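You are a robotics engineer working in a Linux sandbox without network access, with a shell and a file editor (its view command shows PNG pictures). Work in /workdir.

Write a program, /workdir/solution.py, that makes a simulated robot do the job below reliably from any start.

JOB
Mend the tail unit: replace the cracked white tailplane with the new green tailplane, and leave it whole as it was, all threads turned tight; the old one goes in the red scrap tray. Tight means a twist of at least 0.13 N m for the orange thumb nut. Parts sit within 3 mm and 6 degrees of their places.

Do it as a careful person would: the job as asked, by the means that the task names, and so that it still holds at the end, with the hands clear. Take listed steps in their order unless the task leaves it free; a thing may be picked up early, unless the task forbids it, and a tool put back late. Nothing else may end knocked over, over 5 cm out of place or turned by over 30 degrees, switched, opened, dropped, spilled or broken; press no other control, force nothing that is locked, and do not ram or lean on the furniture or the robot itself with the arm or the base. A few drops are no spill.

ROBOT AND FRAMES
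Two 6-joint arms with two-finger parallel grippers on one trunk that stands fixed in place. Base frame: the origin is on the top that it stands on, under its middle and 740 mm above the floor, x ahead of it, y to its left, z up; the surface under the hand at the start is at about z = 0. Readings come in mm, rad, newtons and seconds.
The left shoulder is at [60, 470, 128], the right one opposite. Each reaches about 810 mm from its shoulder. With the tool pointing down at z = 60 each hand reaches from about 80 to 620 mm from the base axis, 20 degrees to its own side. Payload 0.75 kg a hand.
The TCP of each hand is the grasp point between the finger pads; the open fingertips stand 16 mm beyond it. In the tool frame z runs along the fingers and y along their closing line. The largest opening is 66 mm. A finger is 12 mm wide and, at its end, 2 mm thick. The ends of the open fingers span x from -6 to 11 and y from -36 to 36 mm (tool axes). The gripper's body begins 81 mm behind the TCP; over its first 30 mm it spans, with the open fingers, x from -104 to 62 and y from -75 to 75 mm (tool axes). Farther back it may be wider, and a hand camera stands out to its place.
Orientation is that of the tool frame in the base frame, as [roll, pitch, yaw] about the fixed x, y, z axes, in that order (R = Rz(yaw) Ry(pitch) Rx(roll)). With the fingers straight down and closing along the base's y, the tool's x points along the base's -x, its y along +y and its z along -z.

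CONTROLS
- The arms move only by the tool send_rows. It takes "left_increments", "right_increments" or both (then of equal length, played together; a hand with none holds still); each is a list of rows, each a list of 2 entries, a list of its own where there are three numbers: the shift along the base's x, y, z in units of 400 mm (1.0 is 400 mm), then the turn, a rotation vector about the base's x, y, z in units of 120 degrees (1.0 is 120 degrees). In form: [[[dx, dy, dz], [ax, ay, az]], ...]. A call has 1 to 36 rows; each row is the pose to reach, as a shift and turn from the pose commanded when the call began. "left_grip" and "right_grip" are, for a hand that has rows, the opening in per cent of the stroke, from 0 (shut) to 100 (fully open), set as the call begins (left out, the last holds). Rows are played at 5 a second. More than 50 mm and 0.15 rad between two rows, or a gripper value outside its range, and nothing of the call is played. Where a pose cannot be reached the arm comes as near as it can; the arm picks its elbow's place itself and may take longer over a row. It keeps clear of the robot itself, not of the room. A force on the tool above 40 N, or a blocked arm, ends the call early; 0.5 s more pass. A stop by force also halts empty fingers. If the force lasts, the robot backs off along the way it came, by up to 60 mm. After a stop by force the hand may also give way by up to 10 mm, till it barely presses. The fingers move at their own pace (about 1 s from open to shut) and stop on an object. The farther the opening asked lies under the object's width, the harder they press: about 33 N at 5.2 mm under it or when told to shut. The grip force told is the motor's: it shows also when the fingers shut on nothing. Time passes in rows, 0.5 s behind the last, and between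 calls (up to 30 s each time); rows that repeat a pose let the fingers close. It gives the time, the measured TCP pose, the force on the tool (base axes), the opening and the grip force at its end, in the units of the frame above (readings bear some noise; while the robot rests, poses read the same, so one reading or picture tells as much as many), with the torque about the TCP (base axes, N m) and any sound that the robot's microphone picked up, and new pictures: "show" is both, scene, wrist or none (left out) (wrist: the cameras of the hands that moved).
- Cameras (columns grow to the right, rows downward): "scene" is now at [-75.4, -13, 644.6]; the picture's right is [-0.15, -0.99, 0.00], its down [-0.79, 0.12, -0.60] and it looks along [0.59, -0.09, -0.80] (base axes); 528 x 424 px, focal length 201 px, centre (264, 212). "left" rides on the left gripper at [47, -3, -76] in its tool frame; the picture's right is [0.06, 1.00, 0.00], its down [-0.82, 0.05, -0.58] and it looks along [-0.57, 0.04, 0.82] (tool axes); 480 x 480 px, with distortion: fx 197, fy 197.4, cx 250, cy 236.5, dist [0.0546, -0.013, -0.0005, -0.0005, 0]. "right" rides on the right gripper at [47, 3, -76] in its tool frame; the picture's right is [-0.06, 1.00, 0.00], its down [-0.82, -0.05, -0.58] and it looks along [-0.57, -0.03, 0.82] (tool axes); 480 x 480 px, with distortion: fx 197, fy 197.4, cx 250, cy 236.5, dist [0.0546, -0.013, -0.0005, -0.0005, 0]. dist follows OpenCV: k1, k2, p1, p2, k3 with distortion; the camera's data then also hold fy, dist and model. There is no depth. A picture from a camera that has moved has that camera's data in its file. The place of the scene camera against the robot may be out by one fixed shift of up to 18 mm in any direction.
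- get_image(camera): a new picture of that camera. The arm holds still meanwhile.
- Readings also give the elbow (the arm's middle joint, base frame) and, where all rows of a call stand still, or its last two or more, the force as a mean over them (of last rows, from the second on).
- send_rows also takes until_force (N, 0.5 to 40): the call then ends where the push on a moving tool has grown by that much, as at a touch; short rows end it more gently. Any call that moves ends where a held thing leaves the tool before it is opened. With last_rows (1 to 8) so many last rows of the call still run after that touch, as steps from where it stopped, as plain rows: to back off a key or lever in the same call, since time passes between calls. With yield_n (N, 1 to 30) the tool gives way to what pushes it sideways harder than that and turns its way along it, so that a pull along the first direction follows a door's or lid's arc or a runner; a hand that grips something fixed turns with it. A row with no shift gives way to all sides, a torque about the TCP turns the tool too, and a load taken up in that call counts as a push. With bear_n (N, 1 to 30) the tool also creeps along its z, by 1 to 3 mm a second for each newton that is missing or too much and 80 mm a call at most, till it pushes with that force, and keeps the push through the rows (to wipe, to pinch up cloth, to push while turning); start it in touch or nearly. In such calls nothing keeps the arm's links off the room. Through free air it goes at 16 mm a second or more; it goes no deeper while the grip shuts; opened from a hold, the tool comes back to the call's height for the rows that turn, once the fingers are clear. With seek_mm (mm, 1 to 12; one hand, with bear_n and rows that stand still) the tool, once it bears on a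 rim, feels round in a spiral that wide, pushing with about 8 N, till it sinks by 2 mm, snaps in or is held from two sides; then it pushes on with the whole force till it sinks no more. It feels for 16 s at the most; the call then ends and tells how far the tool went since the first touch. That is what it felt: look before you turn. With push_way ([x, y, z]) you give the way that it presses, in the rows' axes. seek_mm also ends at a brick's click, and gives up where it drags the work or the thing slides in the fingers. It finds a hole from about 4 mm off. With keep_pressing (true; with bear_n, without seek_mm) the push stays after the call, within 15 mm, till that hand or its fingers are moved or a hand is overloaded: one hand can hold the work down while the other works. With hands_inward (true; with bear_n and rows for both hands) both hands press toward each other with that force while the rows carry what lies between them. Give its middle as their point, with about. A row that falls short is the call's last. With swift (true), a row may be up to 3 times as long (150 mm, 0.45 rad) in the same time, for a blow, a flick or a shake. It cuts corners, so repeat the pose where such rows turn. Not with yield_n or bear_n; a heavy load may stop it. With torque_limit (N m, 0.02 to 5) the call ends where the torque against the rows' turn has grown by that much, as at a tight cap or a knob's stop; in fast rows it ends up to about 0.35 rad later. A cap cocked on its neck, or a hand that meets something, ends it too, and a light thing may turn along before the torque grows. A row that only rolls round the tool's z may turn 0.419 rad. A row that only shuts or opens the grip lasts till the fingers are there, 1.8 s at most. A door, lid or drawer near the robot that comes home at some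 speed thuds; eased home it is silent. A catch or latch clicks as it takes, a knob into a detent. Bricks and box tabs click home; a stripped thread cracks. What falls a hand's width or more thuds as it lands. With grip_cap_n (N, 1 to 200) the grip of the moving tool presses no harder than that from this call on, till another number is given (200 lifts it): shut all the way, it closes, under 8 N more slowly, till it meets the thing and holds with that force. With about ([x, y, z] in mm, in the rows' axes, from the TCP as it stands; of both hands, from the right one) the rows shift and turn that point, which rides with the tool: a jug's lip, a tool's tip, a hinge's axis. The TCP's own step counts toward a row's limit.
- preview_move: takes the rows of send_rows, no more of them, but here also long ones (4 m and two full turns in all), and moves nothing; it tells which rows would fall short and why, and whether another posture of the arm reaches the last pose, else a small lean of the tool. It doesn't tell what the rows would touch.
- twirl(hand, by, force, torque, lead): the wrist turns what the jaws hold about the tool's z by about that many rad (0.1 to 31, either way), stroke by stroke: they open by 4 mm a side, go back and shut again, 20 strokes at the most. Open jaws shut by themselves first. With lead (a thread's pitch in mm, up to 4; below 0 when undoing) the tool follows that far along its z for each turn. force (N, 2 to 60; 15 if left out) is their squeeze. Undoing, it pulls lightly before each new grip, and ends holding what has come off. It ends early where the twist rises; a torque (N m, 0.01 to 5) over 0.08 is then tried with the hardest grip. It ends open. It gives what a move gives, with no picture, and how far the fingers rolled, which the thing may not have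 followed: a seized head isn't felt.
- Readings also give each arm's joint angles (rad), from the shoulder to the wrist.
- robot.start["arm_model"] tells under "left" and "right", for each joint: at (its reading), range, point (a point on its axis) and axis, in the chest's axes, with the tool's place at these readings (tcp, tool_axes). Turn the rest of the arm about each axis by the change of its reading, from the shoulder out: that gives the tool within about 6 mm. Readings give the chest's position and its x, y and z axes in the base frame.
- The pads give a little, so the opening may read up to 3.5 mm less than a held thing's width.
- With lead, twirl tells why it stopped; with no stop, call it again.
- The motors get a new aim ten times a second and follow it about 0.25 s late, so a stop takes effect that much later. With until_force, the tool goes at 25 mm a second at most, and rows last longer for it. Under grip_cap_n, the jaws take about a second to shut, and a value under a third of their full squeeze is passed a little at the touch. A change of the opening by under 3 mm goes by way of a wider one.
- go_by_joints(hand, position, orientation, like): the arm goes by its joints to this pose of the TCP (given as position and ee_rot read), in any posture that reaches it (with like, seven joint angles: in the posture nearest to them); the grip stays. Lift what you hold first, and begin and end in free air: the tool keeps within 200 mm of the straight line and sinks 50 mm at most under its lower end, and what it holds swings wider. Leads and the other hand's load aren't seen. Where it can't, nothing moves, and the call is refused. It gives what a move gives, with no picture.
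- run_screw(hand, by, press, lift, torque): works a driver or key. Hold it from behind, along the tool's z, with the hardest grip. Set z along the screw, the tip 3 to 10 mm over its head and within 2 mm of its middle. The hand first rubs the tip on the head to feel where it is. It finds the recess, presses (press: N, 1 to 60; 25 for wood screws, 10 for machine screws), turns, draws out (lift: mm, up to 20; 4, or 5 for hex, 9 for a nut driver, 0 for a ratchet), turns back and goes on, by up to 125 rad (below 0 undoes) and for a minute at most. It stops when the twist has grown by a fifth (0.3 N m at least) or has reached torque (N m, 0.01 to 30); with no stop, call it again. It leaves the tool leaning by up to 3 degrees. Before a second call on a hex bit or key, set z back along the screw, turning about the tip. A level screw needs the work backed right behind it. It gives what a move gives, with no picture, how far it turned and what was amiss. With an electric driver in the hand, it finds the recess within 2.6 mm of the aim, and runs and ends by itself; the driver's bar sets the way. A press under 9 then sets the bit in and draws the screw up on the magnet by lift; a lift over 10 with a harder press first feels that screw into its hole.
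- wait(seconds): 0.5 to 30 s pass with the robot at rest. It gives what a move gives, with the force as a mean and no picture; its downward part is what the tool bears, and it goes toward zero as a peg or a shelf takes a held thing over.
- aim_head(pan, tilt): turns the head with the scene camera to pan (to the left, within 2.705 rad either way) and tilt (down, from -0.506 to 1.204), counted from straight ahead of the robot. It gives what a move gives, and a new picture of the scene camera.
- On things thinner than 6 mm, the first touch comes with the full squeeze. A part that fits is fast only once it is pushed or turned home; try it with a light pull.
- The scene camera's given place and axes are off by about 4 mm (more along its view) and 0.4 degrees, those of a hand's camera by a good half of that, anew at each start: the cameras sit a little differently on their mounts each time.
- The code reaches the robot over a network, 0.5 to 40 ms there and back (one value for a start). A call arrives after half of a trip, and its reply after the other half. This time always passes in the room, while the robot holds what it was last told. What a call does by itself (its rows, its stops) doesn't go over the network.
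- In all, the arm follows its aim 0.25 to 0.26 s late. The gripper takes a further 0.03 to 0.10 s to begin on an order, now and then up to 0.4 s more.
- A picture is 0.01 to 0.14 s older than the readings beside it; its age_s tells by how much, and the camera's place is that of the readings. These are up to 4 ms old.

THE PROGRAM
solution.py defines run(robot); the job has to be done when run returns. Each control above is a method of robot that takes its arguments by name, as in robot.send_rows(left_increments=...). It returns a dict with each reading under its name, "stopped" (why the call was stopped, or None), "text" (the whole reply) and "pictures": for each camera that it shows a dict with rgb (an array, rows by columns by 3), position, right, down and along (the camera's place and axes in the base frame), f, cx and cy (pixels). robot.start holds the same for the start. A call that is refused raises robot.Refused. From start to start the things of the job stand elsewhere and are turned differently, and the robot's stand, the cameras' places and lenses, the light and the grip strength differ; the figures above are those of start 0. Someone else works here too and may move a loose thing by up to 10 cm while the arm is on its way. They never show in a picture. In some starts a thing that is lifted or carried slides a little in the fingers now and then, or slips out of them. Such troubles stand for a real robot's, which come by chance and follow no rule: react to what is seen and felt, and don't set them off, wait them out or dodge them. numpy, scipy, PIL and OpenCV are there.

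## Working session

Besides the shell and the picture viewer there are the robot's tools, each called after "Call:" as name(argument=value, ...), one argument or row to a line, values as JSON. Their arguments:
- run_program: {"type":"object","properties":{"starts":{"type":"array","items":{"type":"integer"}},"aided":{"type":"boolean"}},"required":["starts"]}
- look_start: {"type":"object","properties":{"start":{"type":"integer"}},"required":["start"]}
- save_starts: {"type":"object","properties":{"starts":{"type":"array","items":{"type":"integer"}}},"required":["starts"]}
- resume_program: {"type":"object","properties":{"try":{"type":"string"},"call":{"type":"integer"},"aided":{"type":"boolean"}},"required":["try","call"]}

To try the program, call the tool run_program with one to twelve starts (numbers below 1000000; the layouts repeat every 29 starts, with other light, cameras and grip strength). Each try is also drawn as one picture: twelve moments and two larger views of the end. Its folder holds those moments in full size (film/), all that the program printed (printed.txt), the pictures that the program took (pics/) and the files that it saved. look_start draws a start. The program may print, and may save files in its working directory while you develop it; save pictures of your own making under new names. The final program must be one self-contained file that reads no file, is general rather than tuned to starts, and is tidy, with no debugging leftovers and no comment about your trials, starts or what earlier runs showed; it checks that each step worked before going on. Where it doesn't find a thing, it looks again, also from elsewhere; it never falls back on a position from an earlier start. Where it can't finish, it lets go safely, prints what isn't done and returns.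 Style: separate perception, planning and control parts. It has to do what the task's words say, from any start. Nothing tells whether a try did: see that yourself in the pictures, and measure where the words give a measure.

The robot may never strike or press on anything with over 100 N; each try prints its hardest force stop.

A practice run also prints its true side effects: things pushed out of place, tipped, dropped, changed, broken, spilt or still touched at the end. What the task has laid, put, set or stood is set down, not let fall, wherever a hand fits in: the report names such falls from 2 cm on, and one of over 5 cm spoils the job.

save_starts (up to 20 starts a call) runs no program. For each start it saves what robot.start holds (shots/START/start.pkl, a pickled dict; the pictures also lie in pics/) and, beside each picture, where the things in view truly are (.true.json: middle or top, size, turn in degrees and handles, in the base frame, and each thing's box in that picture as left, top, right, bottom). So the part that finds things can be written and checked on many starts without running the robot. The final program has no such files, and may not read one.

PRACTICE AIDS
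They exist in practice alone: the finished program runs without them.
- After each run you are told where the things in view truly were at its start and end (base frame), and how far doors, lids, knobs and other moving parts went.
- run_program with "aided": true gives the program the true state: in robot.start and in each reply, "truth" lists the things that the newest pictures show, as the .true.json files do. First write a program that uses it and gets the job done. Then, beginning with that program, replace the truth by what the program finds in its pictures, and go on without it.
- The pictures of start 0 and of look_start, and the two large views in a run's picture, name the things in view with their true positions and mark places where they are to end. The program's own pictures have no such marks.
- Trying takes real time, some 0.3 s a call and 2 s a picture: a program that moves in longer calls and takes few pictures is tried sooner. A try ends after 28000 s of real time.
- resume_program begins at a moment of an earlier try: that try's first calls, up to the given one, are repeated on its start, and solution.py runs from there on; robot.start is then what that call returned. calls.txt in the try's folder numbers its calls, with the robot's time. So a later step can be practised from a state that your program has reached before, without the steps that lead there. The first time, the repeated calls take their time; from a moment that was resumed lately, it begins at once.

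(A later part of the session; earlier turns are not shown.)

```bash
cd /workdir && cat src/d_plan.py src/e_arm.py
```

```text
# ----------------------------------------------------------------------------
# Planning: what stands where, grasps, places and the choice of the arm (in the board's frame)
# ----------------------------------------------------------------------------

STUDS_ON_BOARD = np.array([-20.0, 0.0])
SADDLE_TOP = 79.0
PLANE_TOP = SADDLE_TOP + PLANE_THICKNESS
NUT_TOP = PLANE_TOP + NUT_HEIGHT
RACK_TOP = 29.0
PITCH = 0.8
THREAD = 6 * 2 * math.pi
CLEAR_HEIGHT = 175.0
NUT_OPENING = 34.0
NUT_DEPTH = 3.5
LOWEST_CLASP = PLANE_TOP + 20.5
STROKE = 66.0
APPROACH = 24.0

# Boxes, each from its lowest to its highest corner, in the frame of the thing that they make up.
BOOM_BOXES = [((-19, -37, -12), (19, 37, 0)), ((-3, -29, 0), (3, 29, STUD_HEIGHT)), ((-115, -6, -22), (128, 6, -6)),
              ((-88, -15, -62), (-62, 15, 0)), ((-100, -50, -70), (0, 50, -57)), ((68, -4, -15), (128, 4, 68))]
PLANE_BOXES = [((-26, -130, -PLANE_THICKNESS), (26, 130, 0))]
TRAY_BOXES = [((-53, -155, -TRAY_HEIGHT), (-49, 155, 0)), ((49, -155, -TRAY_HEIGHT), (53, 155, 0)),
              ((-53, -155, -TRAY_HEIGHT), (53, -151, 0)), ((-53, 151, -TRAY_HEIGHT), (53, 155, 0))]
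RACK_BOXES = [((-22, y - 5, -27), (22, y + 5, -PLANE_THICKNESS)) for y in (-65, 65)]
LEAFLET_BOXES = [((175, -240, 0), (400, 240, 270))]


class Trouble(Exception):
    """A step did not go as planned."""


class OutOfReach(Trouble):
    """A thing is nowhere in sight, or lies where the fingers don't fit."""


class Part:
    """A loose thing of the job.

    `frame` is where it was last seen; `lost` tells that it may be elsewhere; `views` show it from several sides.
    """

    def __init__(self, shape, stud=None):
        self.shape, self.frame, self.lost, self.views = shape, None, True, []
        self.stud, self.parked = stud, False
        self.screwed = None if stud is None else THREAD


class Scene:
    """What is known of the work place. A nut's `screwed` is its turn onto the stud, None when it is off."""

    def __init__(self):
        self.saddle = self.origin = self.tray = self.rack = None
        self.nuts = [Part(NUT, stud) for stud in HOLES]
        self.old, self.new = Part(OLD_PLANE), Part(NEW_PLANE)
        self.fitted = self.old

    @property
    def seat(self):
        return raised(self.saddle, PLANE_THICKNESS)

    def stud_of(self, nut):
        """Where the nut's stud rises from the plane."""
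        return self.seat @ flat(nut.stud)

    def on_stud(self, nut, screwed):
        """The nut's frame when it is screwed on that far."""
        return raised(self.stud_of(nut), NUT_HEIGHT + PITCH * np.clip(THREAD - screwed, 0, THREAD) / (2 * math.pi))

    def place(self, part, frame):
        """Notes where a part has been seen. The boom moves with what sits on its studs."""
        if part is self.fitted:
            self.saddle = levelled(frame, SADDLE_TOP)
        elif part.screwed is not None:
            self.saddle = shifted(self.saddle, (frame - self.stud_of(part))[:3, 3] * [1, 1, 0])
        part.frame, part.lost = frame, False

    def expected(self, part):
        if part is self.fitted:
            return self.seat
        return part.frame if part.screwed is None else self.on_stud(part, part.screwed)

    def in_tray(self, points):
        return self.tray is not None and (np.abs(carry(inverse(self.tray), points)[..., :2]) < [52, 155]).all()

    @property
    def scrapped(self):
        """Whether the old plane has been seen lying down in the tray."""
        corners = at_height(OLD_PLANE.corners * 0.95, 0.0)
        return self.fitted is not self.old and self.in_tray(carry(self.old.frame, corners)) and self.old.frame[2, 3] < 30

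    def floor_under(self, frame):
        if self.in_tray(frame[:3, 3]):
            return BOARD_TOP + TRAY_FLOOR
        return BOARD_TOP if (np.abs(frame[:2, 3]) < BOARD_HALF + 10).all() else 0.0

    def obstacles(self, besides):
        """Frames with their boxes, of all that a hand must keep clear of."""
        things = [(self.saddle, BOOM_BOXES), (self.tray, TRAY_BOXES), (self.rack, RACK_BOXES),
                  (np.eye(4), LEAFLET_BOXES)]
        things += [(self.expected(plane), PLANE_BOXES) for plane in (self.old, self.new) if plane is not besides]
        return [(frame, np.array(boxes, float)) for frame, boxes in things if frame is not None]


def lies_at(plane, place, margin):
    """Whether a plane lies at this place, within so many millimetres at its holes."""
    return np.linalg.norm(carry(plane, HOLES) - carry(place, HOLES), axis=1).max() < margin


def over(thing, height, yaw=0.0):
    """The tool pose with the fingers straight down, this far above a thing's top."""
    return downward(thing[:3, 3] + [0, 0, height], yaw)


def clasp_pose(scene, nut, yaw):
    """The tool pose that takes a nut on its stud. Closing fingers nudge the unit: toward where it first stood."""
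    goal = over(nut.frame, max(NUT_DEPTH, LOWEST_CLASP - nut.frame[2, 3]), yaw)
    astray = (carry(scene.origin, nut.stud) - goal[:3, 3]) @ goal[:3, 1]
    return shifted(goal, np.clip(astray / 2, -0.9, 0.9) * goal[:3, 1])


def backed(goal, distance):
    return shifted(goal, -distance * goal[:3, 2])


def overhead(goal):
    return raised(goal, max(0.0, CLEAR_HEIGHT - goal[2, 3]))


def fingertips(opening):
    return np.array([[x, y, 16] for x in (-2, 9) for y in (-opening / 2, opening / 2)])


def above_floor(goal, floor, opening):
    """The tool pose, raised as far as is needed to keep the fingertips off a floor."""
    return raised(goal, max(0.0, floor + 1 - carry(goal, fingertips(opening))[:, 2].min()))


def hand_points(opening):
    """Points on the fingers and on the underside of the gripper's body, in the tool frame."""
    tip, root = np.array([[-2, 0, 16], [9, 2.4, 16]]), np.array([[-29, 8, -60], [23, 33, -60]])
    corners = np.array(list(itertools.product((0, 0.5, 1), (0, 1), (0,))))
    finger = np.vstack([low + corners * (high - low) for low, high in np.linspace(tip, root, 12)]) + [0, opening / 2, 0]
    body = at_height(np.mgrid[-104:63:15, -75:76:15].reshape(2, -1).T, -78.0)
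    return np.vstack([finger, finger * [1, -1, 1], body])


def crowding(goal, opening, obstacles):
    """By how many millimetres the hand comes too near to something on its way down to the goal."""
    way = [goal, backed(goal, 10)] + [raised(backed(goal, APPROACH), height) for height in (0, 15, 30, 50, 75)]
    points = np.vstack([carry(frame, hand_points(opening)) for frame in way])
    gap = np.inf
    for frame, boxes in obstacles:
        local = carry(inverse(frame), points)[:, None]
        gap = min(gap, np.maximum(boxes[:, 0] - local, local - boxes[:, 1]).max(2).min())
    return max(0.0, 4 - gap)


def strain(arm, *goals):
    """How far the arm passes its comfortable limits at these poses and when lifted clear above them."""
    worst = 0.0
    for goal, bent in [(goal, 1.0) for goal in goals] + [(overhead(goal), 0.6) for goal in goals]:
        angles = arm.angles_at(goal)
        short = apart(arm.board @ goal, arm.chain.forward(angles)[0]) / 30 - 1
        worst = max(worst, short, bent - angles[ELBOW], abs(angles[BEND] - 0.9) - 1.1, abs(wrapped(angles[WRIST])) - 2.8)
    return worst


def cheapest(options, further_cost):
    """The option (cost, ...) that costs least in all; the further cost is reckoned only where it can matter."""
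    best = (math.inf,)
    for cost, *option in sorted(options, key=lambda option: option[0]):
        if cost >= best[0]:
            break
        best = min(best, (cost + further_cost(*option), *option), key=lambda option: option[0])
    return best


def lookouts(arm):
    """Poses from which the hand's camera sees its half of the board and the table around it."""
    places = ((0, 250), (-70, 230), (-50, 130), (-130, 130), (-130, 330), (100, 150), (100, 330))
    return [downward([x, y * arm.sign, 260]) for x, y in places]


def home(arm):
    return lookouts(arm)[0]


def nearest_arm(arms, *places):
    return min(arms, key=lambda arm: max(arm.distance_to(place) for place in places))


def parking_spots(arm):
    """Places for a nut on the arm's side of the board, the best first."""
    places = ((-35, 220), (-35, 290), (-35, 170), (-100, 290), (-100, 220), (-100, 140))
    return [flat([x, y * arm.sign, BOARD_TOP + NUT_HEIGHT]) for x, y in places]


def bareness(view, bare, points):
    """From -1 to 1: how much of the board at these points the picture shows to be free."""
    pixels = view.project(at_height(points[:, :2], BOARD_TOP))
    return (sample(bare, pixels) * view.shows(pixels)).mean()


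def upright_pitch(held):
    """The hand's pitch that stands a held nut up, as far as the gripper's body stays off the board."""
    angle = math.atan2(held[0, 2], -held[2, 2])
    return float(np.clip(angle - 2 * math.pi * (angle > 2), -0.84, 0.45))


def nut_release(held, spot):
    """The tool pose that sets a held nut down on the board at this spot, as upright as may be."""
    goal = downward([0, 0, 0], 0, upright_pitch(held))
    body = carry(goal @ held, np.vstack(NUT_BODY))
    goal = shifted(goal, np.r_[spot[:2, 3] - body[:, :2].mean(0), BOARD_TOP - 0.5 - body[:, 2].min()])
    return above_floor(goal, BOARD_TOP, NUT_OPENING)


def held_squarely(held):
    """Whether a held nut stands along the tool's axis, well in between the fingertips."""
    return held[2, 2] < -0.99 and length(held[:3, 3] - [0, 0, NUT_DEPTH]) < 3.5


def nut_grasp(arms, scene, nut, view):
    """The arm and the tool pose that take a nut by its head, so that the hand can stand it up."""
    axis, head = nut.frame[:3, 2], carry(nut.frame, [0, 0, -5])
    obstacles, floor, bare = scene.obstacles(nut), scene.floor_under(nut.frame), bare_board(view)
    first = math.atan2(axis[1], axis[0]) if math.hypot(*axis[:2]) > 0.3 else 0.0
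    options = []
    for yaw, pitch in itertools.product(first + np.radians(np.arange(0, 360, 15)), (0, 0.22, 0.44, -0.22, -0.44, -0.8)):
        goal = above_floor(backed(downward(head, yaw, pitch), NUT_DEPTH + 5), floor, NUT_OPENING)
        held = inverse(goal) @ nut.frame
        if abs(held[1, 2]) < 0.15:
            tilt = tilt_of(downward([0, 0, 0], 0, upright_pitch(held)) @ held)
            tips = np.vstack([carry(goal, fingertips(opening)) for opening in (NUT_OPENING, NUT_OPENING + 8)])
            footing = max(0.0, 0.7 - bareness(view, bare, tips)) * (floor == BOARD_TOP)
            cost = abs(pitch) + 0.1 * abs(wrapped(yaw)) + 3 * max(0.0, tilt - 0.4) + 0.3 * footing
            options += [(cost + 0.002 * arm.distance_to(scene.stud_of(nut)), arm, goal) for arm in arms]
    _, arm, goal = cheapest(options, lambda arm, goal: 2 * crowding(goal, NUT_OPENING, obstacles) + 20 * strain(arm, goal))
    if crowding(goal, NUT_OPENING, obstacles) > 5 or strain(arm, goal) > 0.5:
        raise OutOfReach("a thumb nut lies where the fingers don't fit")
    return arm, goal


def chord_grasp(end, span, lean):
    """A tool pose in a plane's frame: the fingers span the chord, with the camera toward one end."""
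    return pose(turn([-end * lean, 0, 0]), [0, span * end, 0]) @ downward([0, 0, 0], -end * math.pi / 2)


def plane_grasp(arms, scene, plane, target, usual_only=False):
    """The arm, and its tool pose in the plane's frame, that can take a plane to the target.

    The usual grasp lies beside the boom and leans outward, which lengthens the reach.
    """
    obstacles, floor = scene.obstacles(plane), scene.floor_under(plane.frame)
    choices = [(16, 0.25), (16, 0.4)] if usual_only else itertools.product((16, -16, 45, -45, 70, -70),
                                                                          (0.25, 0.45, 0.65, 0, -0.25))
    options = []
    for (span, lean), arm, end in itertools.product(choices, arms, (1, -1)):
        wanted = plane.frame @ chord_grasp(end, span, lean)
        goal = above_floor(wanted, floor, STROKE)
        inward = end * arm.sign * target[1, 1] < 0
        cost = abs(lean - 0.25) + abs(span - 16) / 100 + inward + apart(goal, wanted) / 5 + max(0, 0.8 + goal[2, 2]) * 20
        options.append((cost, arm, inverse(plane.frame) @ goal))

    def hindrance(arm, grasp):
        return crowding(plane.frame @ grasp, STROKE, obstacles) + 10 * strain(arm, plane.frame @ grasp, target @ grasp)

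    cost, arm, grasp = cheapest(options, hindrance)
    note('  plane grasp', arm.side, fr(grasp), 'cost %.2f' % cost, 'crowd %.1f' % crowding(plane.frame @ grasp, STROKE, obstacles))  #D
    if cost > (3.5 if usual_only else 12):
        raise OutOfReach(f"the {plane.shape.name} lies where the fingers don't fit")
    return arm, grasp


def tray_place(tray, plane):
    """Where a plane lies in the middle of the tray, turned as little as possible."""
    yaw = yaw_of(plane) + wrapped(2 * (yaw_of(tray) - yaw_of(plane))) / 2
    return flat(tray[:3, 3] + [0, 0, TRAY_FLOOR + PLANE_THICKNESS - TRAY_HEIGHT], yaw)


# ----------------------------------------------------------------------------
# Control: one arm
# ----------------------------------------------------------------------------

MOVING_JOINTS = [0, 1, 3, 4, 5, 6]
SHOULDER, ELBOW, BEND, WRIST = 1, 2, 4, 5
WRIST_RANGE = 2.9


class Chain:
    """The arm's kinematics in the base frame. The wrist's angle counts clockwise from above."""

    def __init__(self, start, side):
        model = start["arm_model"][side]
        chest = pose(orthonormal(np.array(start["chest axes"]).T), start["chest position"])
        axes = unit(np.array(model["axis"])[MOVING_JOINTS]) @ chest[:3, :3].T
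        self.points = carry(chest, np.array(model["point"])[MOVING_JOINTS])
        self.tool = chest @ pose(orthonormal(np.array(model["tool_axes"]).T), model["tcp"])
        self.signs = np.r_[np.ones(WRIST), np.sign(axes[WRIST] @ self.tool[:3, 2])]
        self.axes = axes * self.signs[:, None]
        self.home = self.angles_of(model["at"])

    def angles_of(self, readings):
        return np.array(readings)[MOVING_JOINTS] * self.signs

    def forward(self, angles):
        """The tool's pose and its Jacobian."""
        frame, axes, points = np.eye(4), [], []
        for axis, point, rotation in zip(self.axes, self.points, turn(self.axes * (angles - self.home)[:, None])):
            axes.append(frame[:3, :3] @ axis)
            points.append(carry(frame, point))
            frame = frame @ pose(rotation, point - rotation @ point)
        frame, axes = frame @ self.tool, np.array(axes)
        return frame, np.vstack([np.cross(axes, frame[:3, 3] - np.array(points)).T, axes.T])

    def solve(self, goal, angles, still_shoulder=False):
        """Joint angles for a pose. With the shoulder kept still, the tool leans a little instead."""
        angles = np.array(angles, float)
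        weights = np.array([1, 1, 0.15, 25, 25, 25]) if still_shoulder else np.ones(6)
        for _ in range(25):
            frame, jacobian = self.forward(angles)
            if still_shoulder:
                jacobian[:, SHOULDER] = 0
            step = np.linalg.lstsq(jacobian * weights[:, None], offset(goal, frame) * weights, rcond=None)[0]
            angles += step / max(1.0, np.abs(step).max() / 0.4)
            angles[ELBOW] = max(angles[ELBOW], 0.3)
            if np.abs(step).max() < 1e-4:
                break
        return angles

    def command_for(self, angles, ways=0.0):
        """What the soft joints must be told in order to end at these angles, moving these ways."""
        wrist = carry(self.forward(angles)[0], [0, 0, -150])
        reach = (length((wrist - self.points[SHOULDER])[:2]) - 400) / 100
        sag = np.array([0, -19 - 5.4 * reach, -6.9 - 1.35 * reach, 0, 0.4 + 1.1 * reach, 0])
        play = np.array([2.1, 16.5 + 4.1 * reach, 7.5, 1.0, 3.5, 2.5])
        return angles + (sag + play * ways) / 1000


class Arm:
    """Moves one hand in the board's frame.

    `error` is what the hand's camera last showed to lie between the true pose and the one
    that is read. `command` holds the joint angles of the pose that the robot aims at.
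    `load` is the part in the fingers, and `held` its frame in the tool's.
    """

    def __init__(self, robot, side):
        self.robot, self.side = robot, side
        self.sign = 1 if side == "left" else -1
        self.chain = Chain(robot.start, side)
        self.mount = CAMERA_MOUNT[side]
        self.board = np.eye(4)
        self.error = np.zeros(6)
        self.load = self.held = None
        self.take(robot.start)
        self.command = self.angles

    def take(self, reply):
        """Notes the readings of a reply."""
        self.reply = reply
        self.reading = pose(Rotation.from_euler("xyz", reply[self.side + "_ee_rot"]).as_matrix(),
                            reply[self.side + "_position"])
        self.angles = self.chain.solve(self.reading, self.chain.angles_of(reply[self.side + "_joint angles"]))
        self.opening = reply[self.side + "_grip_width"]
        self.twist = reply[self.side + "_wrist_torque"][2]
        self.stopped = reply["stopped"]
        self.seen = None

    @property
    def pose(self):
        return displaced(inverse(self.board) @ self.reading, self.error)

    def miss(self, goal):
        return offset(goal, self.pose)

    def shift_board(self, cell):
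        """Moves the board's frame by whole grid cells, and takes the hand's misplacement into it."""
        self.board = shifted(self.board, cell - self.error[:3])
        self.error[:3] = 0
        self.seen = None

    def distance_to(self, frame):
        """How far a place lies from the shoulder, seen from above."""
        return length((carry(self.board, frame[:3, 3]) - self.chain.points[SHOULDER])[:2])

    def angles_at(self, goal, near=None, still_shoulder=False):
        return self.chain.solve(self.board @ displaced(goal, -self.error), self.angles if near is None else near,
                                still_shoulder)

    def aim_anew(self):
        """In free air: aims at the present pose outright, so that the command is known exactly."""
        command = self.chain.command_for(self.angles)
        goal = self.chain.forward(command)[0]
        self.take(self.robot.go_by_joints(
            hand=self.side, position=goal[:3, 3].tolist(), like=list(self.reply[self.side + "_joint angles"]),
            orientation=Rotation.from_matrix(goal[:3, :3]).as_euler("xyz").tolist()))
        self.command = command

    def play(self, commands, opening=None, look=False, **options):
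        """Sends joint commands as rows."""
        origin = self.chain.forward(self.command)[0]
        gap = offset(self.chain.forward(commands[0])[0], origin)
        lead_in = np.linspace(self.command, commands[0], 2 + int(max(length(gap[:3]) / 40, length(gap[3:]) / 0.13)))
        steps = [offset(self.chain.forward(command)[0], origin) for command in list(lead_in[1:-1]) + commands]
        options[self.side + "_increments"] = [[(step[:3] / 400).tolist(), (step[3:] / math.radians(120)).tolist()]
                                              for step in steps]
        if opening is not None:
            options[self.side + "_grip"] = float(np.clip(100 * opening / STROKE, 0, 100))
        if look:
            options["show"] = "wrist"
        self.take(self.robot.send_rows(**options))
        self.command = self.angles if self.stopped else commands[-1]
        if self.stopped:
            raise Trouble(self.stopped)

    def path(self, goal, stride, still_shoulder):
        """Joint commands that take the tool along the straight line to the goal."""
        start = self.pose
        whole = offset(goal, start)
        count = max(1, math.ceil(max(length(whole[:3]) / stride, length(whole[3:]) / 0.09)))
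        angles, commands = self.angles, []
        for number in range(1, count + 1):
            following = self.angles_at(displaced(start, whole * number / count), angles, still_shoulder)
            ways = np.clip((following - angles) * count / 0.001, -1, 1)
            if number == 1 and count > 1:
                commands.append(self.chain.command_for(angles, ways))
            commands.append(self.chain.command_for(following, ways))
            angles = following
        return commands

    def move(self, goal, stride=22.0, still_shoulder=False, **options):
        """Goes straight to the goal; the wrist first turns the long way round where it must."""
        wrist = self.angles_at(goal)[WRIST]
        if abs(wrist) > WRIST_RANGE + 0.1:
            self.roll_to(wrapped(wrist))
        commands = self.path(goal, stride, still_shoulder)
        while len(commands) > 30:
            self.play(commands[:30])
            commands = self.path(goal, stride, still_shoulder)
        self.play(commands + commands[-1:], **options)

    def settle(self, goal, within=0.6, height=1.5, tries=6):
        """Repeats small moves until the tool stands at the goal; tells whether it does."""
        for _ in range(tries):
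            miss = self.miss(goal)
            if length(miss[:2]) < within and abs(miss[2]) < height and abs(miss[5]) < 0.012:
                return True
            self.move(goal, stride=5, still_shoulder=length(miss[:3]) < 8 and length(miss[3:5]) < 0.025)
        return False

    def grip(self, opening, force=200, **options):
        self.play([self.command] * 2, opening=opening, grip_cap_n=force, **options)

    def hold_for(self, goal, sink):
        """The command that keeps the hand at the goal, leaning down by `sink`, with the wrist as it is."""
        angles, lower = self.angles_at(goal), self.angles_at(raised(goal, -sink))
        command = self.chain.command_for(lower, np.clip((lower - angles) / 0.0005, -1, 1))
        return np.r_[command[:WRIST], self.command[WRIST]]

    def roll(self, angle, pace=0.4, hold=None, **options):
        """Turns the wrist alone, clockwise from above, while the other joints keep their command."""
        hold = self.command if hold is None else hold
        shares = np.linspace(0, 1, max(1, math.ceil(abs(angle) / pace)) + 1)
        commands = [hold + angle * share * np.eye(6)[WRIST] for share in shares]
        waiting = [self.command] * 2 if "opening" in options else []
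        self.play(waiting + commands + commands[-1:], **options)

    def roll_to(self, angle, **options):
        self.roll(angle - self.command[WRIST], **options)

    def travel(self, goal, **options):
        """Up, across above everything on the board, and down to the goal."""
        if self.pose[2, 3] < CLEAR_HEIGHT - 10:
            self.move(overhead(self.pose))
        if goal[2, 3] < CLEAR_HEIGHT - 1:
            self.move(overhead(goal))
        self.move(goal, **options)

    def look(self):
        """A picture from where the hand rests. The grid in it renews the hand's true pose."""
        if self.seen is None:
            if self.side not in (self.reply.get("pictures") or {}):
                self.play([self.command], look=True)
            view = View(self.reply["pictures"][self.side])
            view.pose = self.pose @ self.mount
            view.hidden = finger_mask(view, self.mount, self.opening)
            found = GridFit(view).solve()
            view.located = found is not None
            if view.located:
                view.pose = found
                self.error = offset(found @ inverse(self.mount), inverse(self.board) @ self.reading)
            self.seen = view
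        return self.seen
```

```bash
cd /workdir && cat src/f_job.py
```

```text
# ----------------------------------------------------------------------------
# Control: looking for things with the hands' cameras
# ----------------------------------------------------------------------------

# How far a thing may be from where it is expected: shifts and turns in its own axes.
LEVEL = [8, 8, 0, 0, 0, 0.1]
LYING = [8, 8, 4, 0.05, 0.1, 0.1]
FALLEN = [10, 15, 15, 0.25, 0.4, 0.1]
STANDING = [5, 5, 0, 0, 0, 0]
PLANE_IN_HAND = [1.5, 6, 2, 0.15, 0.03, 0.02]
NUT_IN_HAND = [3, 1, 3, 0, 0, 0]
PLANE_HEIGHTS = (RACK_TOP + PLANE_THICKNESS, PLANE_TOP, BOARD_TOP + PLANE_THICKNESS, 60.0)


class Lookout:
    """Keeps the scene up to date."""

    def __init__(self, arms, scene):
        self.arms, self.scene = arms, scene

    def use(self, arm):
        """Takes the other hand out of the way."""
        for other in self.arms:
            if other is not arm and apart(other.pose, home(other)) > 30:
                other.travel(home(other))
        return arm

    def views(self, near):
        """Pictures from one lookout after the other, the nearest first."""
        places = [(arm, place) for arm in self.arms for place in lookouts(arm)]
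        for arm, place in sorted(places, key=lambda item: apart(item[1], near)):
            if strain(arm, place) < 0.4:
                self.use(arm).travel(place, opening=STROKE, look=True)
                yield arm.look()

    def anchor(self, arm):
        """Ties the arm's view of the grid to the cell in which the two nuts stand; gives the saddle's frame."""
        for place in [None] + lookouts(arm)[2:4] + lookouts(arm)[:2]:
            if place is not None:
                arm.travel(place, look=True)
            pair = nut_pair(arm.look(), NUT_TOP) if arm.look().located else None
            if pair is not None:
                cell = np.r_[GRID * np.round((pair[:2, 3] - STUDS_ON_BOARD) / GRID), 0]
                arm.shift_board(cell)
                return levelled(shifted(pair, -cell), SADDLE_TOP)
        raise Trouble("the tail unit is not in sight")

    def sight(self, arm, part):
        """Renews a part's frame from where the hand rests; if it isn't there, it counts as lost."""
        plays = (STANDING, STANDING) if part.shape is NUT else (LEVEL, LEVEL if part is self.scene.fitted else LYING)
        found = part.shape.locate(part.views + [arm.look()], self.scene.expected(part), *plays)
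        noted('see', arm, part.shape, found, self.scene.expected(part))  #D
        if found is None:
            part.lost = True
            raise Trouble(f"the {part.shape.name} is not where it was expected")
        self.scene.place(part, found)

    def sight_loose_nut(self, arm, nut):
        """The same for a nut that may lie in any posture."""
        spots = [spot for spot in orange_spots(arm.look()) if spot.covers(nut.frame, 15)]
        found = max(spots, key=lambda spot: spot.area).as_nut() if spots else None
        note('  spot', fr(found), [round(getattr(s, 'difference', -1), 3) for s in spots], near_truth(arm, NUT, nut.frame))  #D
        if found is None:
            self.sight(arm, nut)
        else:
            refined = NUT.locate([arm.look()], found, STANDING) if tilt_of(found) < 0.1 else None
            self.scene.place(nut, found if refined is None else refined)

    def sight_load(self, arm, needed=True):
        """Renews the frame of what the hand holds."""
        part, view = arm.load, arm.look()
        if arm.opening < 8:
            raise Trouble(f"the {part.shape.name} has slipped out")
        play = NUT_IN_HAND if part.shape is NUT else PLANE_IN_HAND
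        found = part.shape.locate([view], arm.pose @ arm.held, play, play) if arm.held[2, 2] < -0.5 else None
        noted('load', arm, part.shape, found, arm.pose @ arm.held)  #D
        if found is not None:
            arm.held = inverse(arm.pose) @ found
        elif needed:
            raise Trouble(f"the {part.shape.name} is not seen in the hand")
        part.frame = arm.pose @ arm.held

    def search(self, shape, heights, near):
        """Looks all over the work place for a thing that lies level at one of these heights."""
        for view in self.views(near):
            rough = shape.search(view, heights)
            found = None if rough is None else shape.locate([view], rough, LEVEL, LEVEL)
            note('  search', shape.name, view.located, fr(rough), '%.2f' % shape.score, fr(found), '%.2f' % getattr(shape, 'share', 0))  #D
            if found is not None:
                return found
        raise OutOfReach(f"the {shape.name} is nowhere in sight")

    def find_plane(self, plane):
        """Looks all over the work place for a plane. One that is loose may lie aslant, so it takes several views."""
        shape, plane.views, guesses = plane.shape, [], []
        if plane is self.scene.fitted:
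            return self.scene.place(plane, self.search(shape, [PLANE_TOP], self.scene.seat))
        for view in self.views(plane.frame):
            rough = shape.search(view, PLANE_HEIGHTS) if view.located else None
            note('  rough', shape.name, view.located, fr(rough), '%.2f' % getattr(shape, 'score', 0))  #D
            if rough is not None:
                plane.views.append(view)
                guesses += [rough, rough @ flat([0, 0, 0], math.pi)]
            if len(plane.views) >= 3 and rough is not None:
                fits = [shape.match(plane.views, guess, FALLEN) for guess in guesses]
                found, share = max(fits, key=lambda fit: fit[1])
                note('  found', fr(found), np.array([f[1] for f in fits]), [near_truth(a, shape, found) for a in self.arms])  #D
                if share >= shape.quorum:
                    return self.scene.place(plane, found)
        raise OutOfReach(f"the {shape.name} is nowhere in sight")

    def find_nut(self, nut):
        """Looks all over the work place for a nut. One that is found on its stud counts as screwed on."""
        scene, nut.parked = self.scene, False
        if nut.screwed is not None:
            self.find_plane(scene.fitted)
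        others = [scene.expected(other) for other in scene.nuts if other is not nut and not other.lost]
        for view in self.views(scene.expected(nut)):
            for spot in orange_spots(view):
                if scene.fitted is not None and spot.covers(scene.on_stud(nut, THREAD / 2), 6):
                    nut.screwed, nut.lost = nut.screwed or 0.0, False
                    return
                found = None if any(spot.covers(other, 12) for other in others) else spot.as_nut()
                note('  hunt', spot.eye + spot.distance * spot.way, fr(found), getattr(spot, 'difference', None))  #D
                if found is not None:
                    nut.screwed = None
                    scene.place(nut, found)
                    return
        raise OutOfReach("a thumb nut is nowhere in sight")

    def find_studs(self):
        """Renews the saddle's frame from its bare studs."""
        saddle = self.scene.saddle
        arm = self.use(nearest_arm(self.arms, saddle))
        for shift in ([-55, 0, 0], [20, 0, 0], [-40, 45 * arm.sign, 0], [-75, 0, 40]):
            arm.travel(over(shifted(saddle, shift), 50), opening=STROKE, look=True)
            found = BARE_STUDS.locate([arm.look()], saddle, LEVEL, LEVEL) if arm.look().located else None
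            noted('see', arm, BARE_STUDS, found, saddle)  #D
            if found is not None:
                self.scene.saddle = found
                return
        raise Trouble("the studs are not in sight")


# ----------------------------------------------------------------------------
# Control: the job, step by step
# ----------------------------------------------------------------------------

TRIES = 7
TIGHT = 0.17
DITHER = [(0, 0)] * 2 + list(ring(0.8, 5)[[0, 2, 4, 1, 3]])


class Job:
    """Each step begins with what is known of the scene, so that it can be tried again after any trouble."""

    def __init__(self, robot):
        self.troubles = (Trouble, robot.Refused, ArithmeticError, ValueError)
        self.arms = [Arm(robot, "left"), Arm(robot, "right")]
        self.scene = Scene()
        self.eyes = Lookout(self.arms, self.scene)
        self.twists = {nut: [] for nut in self.scene.nuts}
        for arm in self.arms:
            arm.board = flat(np.r_[sum(either.reading[:2, 3] for either in self.arms) / 2, 0])
            mount = measure_mount(View(robot.start["pictures"][arm.side]), arm.side, arm.opening)
            arm.mount = arm.mount if mount is None else mount
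            note(arm.side, 'mount', mount is not None)  #D

    def survey(self):
        scene = self.scene
        for arm, other in zip(self.arms, self.arms[::-1]):
            arm.aim_anew()
            scene.saddle = self.eyes.anchor(arm)
            other.board = arm.board if arm is self.arms[0] else other.board
            arm.travel(home(arm))
            note(arm.side, 'board', arm.board[:2, 3], arm.error, fr(scene.saddle))  #D
        scene.origin = scene.saddle
        for part in scene.nuts + [scene.old]:
            scene.place(part, scene.expected(part))
        scene.tray = self.eyes.search(TRAY, [BOARD_TOP + TRAY_HEIGHT], home(self.arms[1]))
        scene.rack = self.eyes.search(NEW_PLANE, PLANE_HEIGHTS[:1], home(self.arms[0]))
        scene.place(scene.new, scene.rack)

    def lower_over_studs(self, arm, seat, rise):
        """Lowers the load to its seat. `rise` is its height above the seat when it meets the studs' tips."""
        for dither in DITHER:
            hover = shifted(seat, [*dither, rise + 1.5])
            arm.move(hover @ inverse(arm.held), stride=6, look=True)
            self.eyes.sight_load(arm)
            goal = hover @ inverse(arm.held)
            arm.settle(goal, within=0.3, height=0.7)
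            show(arm, 'hover', goal)  #D
            arm.move(raised(goal, -8), stride=1.6, still_shoulder=True, look=True)
            self.eyes.sight_load(arm)
            show(arm, 'probe %.1f' % (hover[2, 3] - carry(arm.load.frame, HOLES)[:, 2].max()), goal)  #D
            if carry(arm.load.frame, HOLES)[:, 2].max() < hover[2, 3] - 3.3:
                arm.move(seat @ inverse(arm.held), stride=3)
                return
            arm.move(raised(goal, 4), stride=3)
        raise Trouble(f"the {arm.load.shape.name} does not go over the studs")

    # A nut on its stud

    def approach_stud(self, nut, wrist):
        """Brings the open fingers just above a nut on its stud, with the wrist at this angle."""
        arm = self.eyes.use(nearest_arm(self.arms, self.scene.expected(nut)))
        arm.travel(over(self.scene.expected(nut), 75), opening=NUT_OPENING)
        arm.roll_to(wrist, look=True)
        self.eyes.sight(arm, nut)
        arm.move(over(nut.frame, APPROACH, yaw_of(arm.pose)), look=True)
        return arm

    def clasp(self, arm, nut, wrist, force, sink):
        """Takes the nut with the wrist at this angle; gives the command that leans the hand on it."""
        if arm.opening < NUT_OPENING - 5 or abs(arm.command[WRIST] - wrist) > 0.2:
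            arm.roll_to(wrist, opening=NUT_OPENING, look=True)
        self.eyes.sight(arm, nut)
        goal = clasp_pose(self.scene, nut, yaw_of(arm.pose))
        arm.settle(goal, within=0.6, height=1.3)
        arm.grip(0, force)
        show(arm, 'clasp', goal)  #D
        if not 16.5 < arm.opening < 22:
            raise Trouble("the thumb nut is not between the fingers")
        return arm.hold_for(goal, sink)

    def unscrew(self, nut):
        """Turns a nut off its stud and lifts it; gives the arm that holds it."""
        arm = self.approach_stud(nut, WRIST_RANGE)
        for _ in range(14):
            hold = self.clasp(arm, nut, WRIST_RANGE, 25, 0.0)
            if nut.screwed >= THREAD:
                arm.roll(-0.5, pace=0.06, hold=hold)
                hold = None
            arm.roll_to(-WRIST_RANGE, hold=hold)
            nut.screwed -= 2 * WRIST_RANGE
            if nut.screwed < -2.5 and self.lift_off(arm, nut):
                return arm
        raise Trouble("the thumb nut does not come off")

    def lift_off(self, arm, nut):
        """Lifts an undone nut; tells whether the unit stays behind, and if not, sets it down again."""
        low = arm.pose
        arm.load, nut.screwed = nut, None
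        arm.held = inverse(low) @ flat([*low[:2, 3], self.scene.on_stud(nut, 0)[2, 3]], yaw_of(low))
        arm.move(raised(low, 14), stride=4, look=True)
        plane = self.scene.fitted
        still, risen = (plane.shape.fit([arm.look()], raised(self.scene.seat, height), LEVEL) for height in (0, 12))
        note('  lift', fr(still[0]), '%.2f %.2f' % (still[1], risen[1]), near_truth(arm, plane.shape, still[0]))  #D
        if risen[1] > still[1] + 0.2:
            arm.load, nut.screwed = None, 0.0
            arm.move(low, stride=4)
            return False
        if still[1] > plane.shape.quorum:
            self.scene.place(plane, still[0])
        return True

    def screw_on(self, arm, nut):
        """Turns a nut down in long strokes, and then in short ones till its twist tells that it is tight."""
        while nut.screwed < THREAD - 3.1:
            hold = self.clasp(arm, nut, -WRIST_RANGE, 200, 1.5)
            angle = min(2 * WRIST_RANGE, THREAD - 3 - nut.screwed)
            nut.screwed += angle
            arm.roll(angle, hold=hold)
        hold, twists, borne = self.clasp(arm, nut, -WRIST_RANGE, 200, 1.0), self.twists[nut], 0.0
        while True:
            idle = np.median(twists[:9]) if len(twists) > 8 else 0.04
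            twist, rising = (np.mean(twists[-count:]) - idle if len(twists) > 3 else 0.0 for count in (4, 2))
            if twist > TIGHT or borne > 0.6:
                return
            if nut.screwed > 2.2 * THREAD:
                raise Trouble("the thumb nut does not come tight")
            if arm.command[WRIST] > WRIST_RANGE - 0.2 or arm.pose[2, 3] < LOWEST_CLASP - 2.8:
                hold = self.clasp(arm, nut, -WRIST_RANGE, 200, 1.0)
            step = 0.05 if rising > 0.05 else 0.2
            borne = borne + step if twist > 0.12 else 0.0
            nut.screwed += step
            arm.roll(step, pace=step / 3, hold=hold)
            hold = None
            twists.append(arm.twist)
            note('   step %.2f' % (nut.screwed - THREAD), arm.twist, dq(arm)[WRIST], arm.pose[:3, 3], arm.opening)  #D

    # A loose nut

    def pick_nut(self, nut):
        """Takes a loose nut as it lies; gives the arm that holds it."""
        arm = self.eyes.use(nearest_arm(self.arms, nut.frame))
        arm.travel(overhead(over(nut.frame, 0)), opening=NUT_OPENING, look=True)
        self.eyes.sight_loose_nut(arm, nut)
        for _ in range(3):
            planned, (arm, goal) = nut.frame, nut_grasp(self.arms, self.scene, nut, arm.look())
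            note('  nut grasp', arm.side, goal[:3, 3], 'yaw %.0f' % math.degrees(yaw_of(goal)), 'lean', goal[:3, 2])  #D
            self.eyes.use(arm).travel(backed(goal, APPROACH), opening=NUT_OPENING, look=True)
            self.eyes.sight_loose_nut(arm, nut)
            if apart(nut.frame, planned) < 8 and nut.frame[:3, 2] @ planned[:3, 2] > 0.95:
                break
        goal = above_floor(shifted(goal, (nut.frame - planned)[:3, 3]), self.scene.floor_under(nut.frame), NUT_OPENING)
        arm.move(goal, stride=5)
        arm.settle(goal, within=0.8, height=1.0)
        arm.grip(0, look=True)
        show(arm, 'picked', goal)  #D
        if not 12 < arm.opening < 23:
            raise Trouble("the thumb nut is not between the fingers")
        standing = flat(nut.frame[:3, 3], yaw_of(goal))
        arm.load, arm.held = nut, inverse(arm.pose) @ (standing if tilt_of(nut.frame) < 0.1 else nut.frame)
        arm.held[1, 3] = 0
        self.eyes.sight_load(arm, needed=False)
        arm.move(backed(arm.pose, APPROACH), stride=8)
        return arm

    def park(self, arm):
        """Sets the held nut down on a free spot of the board."""
        nut, choices = arm.load, []
        for spot in parking_spots(arm):
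            arm.travel(overhead(over(spot, 0)), look=True)
            around = np.vstack([ring(radius, 24) for radius in (6, 13, 20, 27, 34)]) + spot[:2, 3]
            choices.append((bareness(arm.look(), bare_board(arm.look()), around), spot))
            note('  bare', spot[:2, 3], '%.2f' % choices[-1][0])  #D
            if choices[-1][0] > 0.92:
                break
        spot = max(choices, key=lambda choice: choice[0])[1]
        arm.travel(raised(nut_release(arm.held, spot), 15), look=True)
        self.eyes.sight_load(arm, needed=False)
        arm.move(nut_release(arm.held, spot), stride=4)
        show(arm, 'parked', nut_release(arm.held, spot))  #D
        arm.grip(NUT_OPENING)
        arm.load, nut.frame, nut.parked = None, spot, held_squarely(arm.held)
        arm.move(backed(arm.pose, 35), stride=10, look=True)
        if nut.parked:
            self.eyes.sight(arm, nut)

    def fetch_nut(self, nut):
        """Takes a loose nut squarely; one that lies otherwise is first stood up. Gives the arm."""
        for _ in range(5):
            arm = self.pick_nut(nut)
            if held_squarely(arm.held):
                return arm
            self.park(arm)
        raise Trouble("the thumb nut does not stand up")

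    # A loose plane

    def pick_plane(self, plane, target, usual_only=False):
        """Takes a plane and lifts it clear of the studs; gives the arm that holds it."""
        plane.frame = self.scene.expected(plane)
        for last in (False, True):
            arm, grasp = plane_grasp(self.arms, self.scene, plane, target, usual_only)
            goal = backed(plane.frame @ grasp, APPROACH + 6)
            self.eyes.use(arm).travel(goal if last else overhead(goal), opening=STROKE, look=True)
            self.eyes.sight(arm, plane)
        goal = above_floor(plane.frame @ grasp, self.scene.floor_under(plane.frame), STROKE)
        arm.move(goal, stride=7)
        arm.settle(goal, within=1.0, height=1.2)
        arm.grip(0, look=True)
        show(arm, 'picked', goal)  #D
        if not 40 < arm.opening < 54:
            raise Trouble(f"the {plane.shape.name} is not between the fingers")
        arm.load, arm.held, plane.views = plane, inverse(arm.pose) @ plane.frame, []
        self.scene.fitted = None
        self.eyes.sight_load(arm, needed=False)
        arm.move(raised(arm.pose, 32), stride=3, look=True)
        self.eyes.sight_load(arm, needed=False)
        return arm

    def lay_down(self, arm):
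        """Lays the held plane down: the old one in the tray, the new one on its rack."""
        plane, scene = arm.load, self.scene
        place = tray_place(scene.tray, plane.frame) if plane is scene.old else scene.rack
        arm.travel(overhead(place @ inverse(arm.held)), look=True)
        self.eyes.sight_load(arm, needed=False)
        arm.move(raised(place, 45) @ inverse(arm.held), look=True)
        self.eyes.sight_load(arm, needed=False)
        if plane is scene.old:
            tray = TRAY.locate([arm.look()], scene.tray, LEVEL, LEVEL)
            noted('see', arm, TRAY, tray, scene.tray)  #D
            place = tray_place(scene.tray if tray is None else tray, plane.frame)
        arm.move(above_floor(raised(place, 0.5) @ inverse(arm.held), scene.floor_under(place), 54), stride=6)
        show(arm, 'laid', place @ inverse(arm.held))  #D
        arm.grip(60)
        arm.load, plane.frame = None, place
        arm.move(raised(arm.pose, 60), stride=10, look=True)
        self.eyes.sight(arm, plane)

    # The steps

    def take_off_nut(self, nut):
        """Leaves the nut standing on the board. One that can't be got at now is left for later."""
        try:
            if nut.lost:
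                self.eyes.find_nut(nut)
            if not nut.parked:
                self.park(self.fetch_nut(nut) if nut.screwed is None else self.unscrew(nut))
        except OutOfReach:
            if nut.screwed is not None:
                raise
            nut.lost = True

    def scrap_old_plane(self):
        plane, scene = self.scene.old, self.scene
        if plane.lost:
            self.eyes.find_plane(plane)
        if not scene.scrapped:
            self.lay_down(self.pick_plane(plane, tray_place(scene.tray, scene.expected(plane))))
        if not scene.scrapped:
            raise Trouble("the white tailplane does not lie in the tray")

    def fit_new_plane(self):
        plane, scene = self.scene.new, self.scene
        if plane.lost:
            self.eyes.find_plane(plane)
        if not lies_at(plane.frame, scene.seat, 3):
            if not lies_at(plane.frame, scene.rack, 12):
                self.lay_down(self.pick_plane(plane, scene.rack))
            self.eyes.find_studs()
            arm = self.pick_plane(plane, scene.seat, usual_only=True)
            arm.travel(raised(scene.seat, STUD_HEIGHT + 15) @ inverse(arm.held), look=True)
            self.eyes.sight_load(arm)
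            self.lower_over_studs(arm, scene.seat, STUD_HEIGHT)
            arm.grip(STROKE)
            arm.load, plane.frame = None, scene.seat
            arm.move(raised(arm.pose, 40), stride=8, look=True)
            self.eyes.sight(arm, plane)
            if not lies_at(plane.frame, scene.seat, 3):
                raise Trouble("the green tailplane does not lie on the saddle")
        scene.fitted = plane
        scene.place(plane, plane.frame)

    def put_on_nut(self, nut):
        scene = self.scene
        if scene.new.lost:
            self.eyes.find_plane(scene.new)
        if nut.lost:
            self.eyes.find_nut(nut)
        if nut.screwed is None:
            arm = self.fetch_nut(nut)
            arm.travel(over(shifted(scene.stud_of(nut), [14, 0, 0]), 50), look=True)
            self.eyes.sight_load(arm)
            stud = STUD_END.locate([arm.look()], scene.stud_of(nut), STANDING)
            noted('see', arm, STUD_END, stud, scene.stud_of(nut))  #D
            if stud is not None:
                scene.saddle = shifted(scene.saddle, (stud - scene.stud_of(nut))[:3, 3])
            seat = raised(scene.on_stud(nut, 0), -1)
            self.lower_over_studs(arm, seat, SADDLE_TOP + STUD_HEIGHT + NUT_HEIGHT - seat[2, 3])
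            arm.load, nut.screwed = None, 0.0
        else:
            arm = self.approach_stud(nut, -WRIST_RANGE)
        self.screw_on(arm, nut)
        arm.grip(NUT_OPENING)
        arm.move(raised(arm.pose, 40), stride=10, look=True)
        note('  height', fr(NUT.locate([arm.look()], scene.expected(nut), [5, 5, 5, 0, 0, 0])))  #D
        self.eyes.sight(arm, nut)
        self.eyes.sight(arm, scene.new)
        scene.place(nut, nut.frame)

    def clear_hands(self):
        self.eyes.use(None)

    def recover(self):
        """Brings both hands into free air, and sets down what they still hold."""
        self.scene.old.lost = self.scene.new.lost = True
        for arm in self.arms:
            if arm.load is not None:
                arm.grip(0)
                if arm.opening < 8:
                    arm.load.frame, arm.load.lost, arm.load = arm.pose @ arm.held, True, None
            if arm.load is None:
                arm.grip(arm.opening + 15)
            if arm.pose[2, 3] < CLEAR_HEIGHT - 10:
                if arm.load is None or arm.load.shape is NUT:
                    arm.move(backed(arm.pose, APPROACH), stride=8)
                arm.move(overhead(arm.pose), stride=10)
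            arm.aim_anew()
            if arm.load is not None:
                (self.park if arm.load.shape is NUT else self.lay_down)(arm)

    def attempt(self, step, troubled=False):
        """Tries a step till it works; tells whether it did."""
        for _ in range(TRIES):
            try:
                if troubled:
                    self.recover()
                step()
                return True
            except self.troubles as trouble:
                print(f"Trouble: {trouble}")
                note('TROUBLE', trouble, traceback.format_exc() if not isinstance(trouble, Trouble) else ''); snapshot(self)  #D
                troubled = True
        return False

    def steps(self):
        nuts = list(zip(("right", "left"), self.scene.nuts))
        return ([("finding the parts", self.survey)]
                + [(f"taking off the {side} nut", partial(self.take_off_nut, nut)) for side, nut in nuts]
                + [("laying the white tailplane in the tray", self.scrap_old_plane)]
                + [(f"making the {side} nut ready", partial(self.take_off_nut, nut)) for side, nut in nuts]
                + [("fitting the green tailplane", self.fit_new_plane)]
                + [(f"tightening the {side} nut", partial(self.put_on_nut, nut)) for side, nut in nuts]
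                + [("taking the hands away", self.clear_hands)])

    def run(self):
        steps = self.steps()
        steps = steps[self.__dict__.setdefault('done', 0):]  #D
        for number, (_, step) in enumerate(steps):
            if not self.attempt(step):
                self.attempt(self.clear_hands, troubled=True)
                print("Not done: " + "; ".join(name for name, _ in steps[number:]) + ".")
                return
            self.done += 1; note('STEP DONE', steps[number][0], fr(self.scene.saddle), max(a.reply['clock'] for a in self.arms)); snapshot(self)  #D
        print("The tail unit is mended.")


def run(robot):
    Job(robot).run()
```

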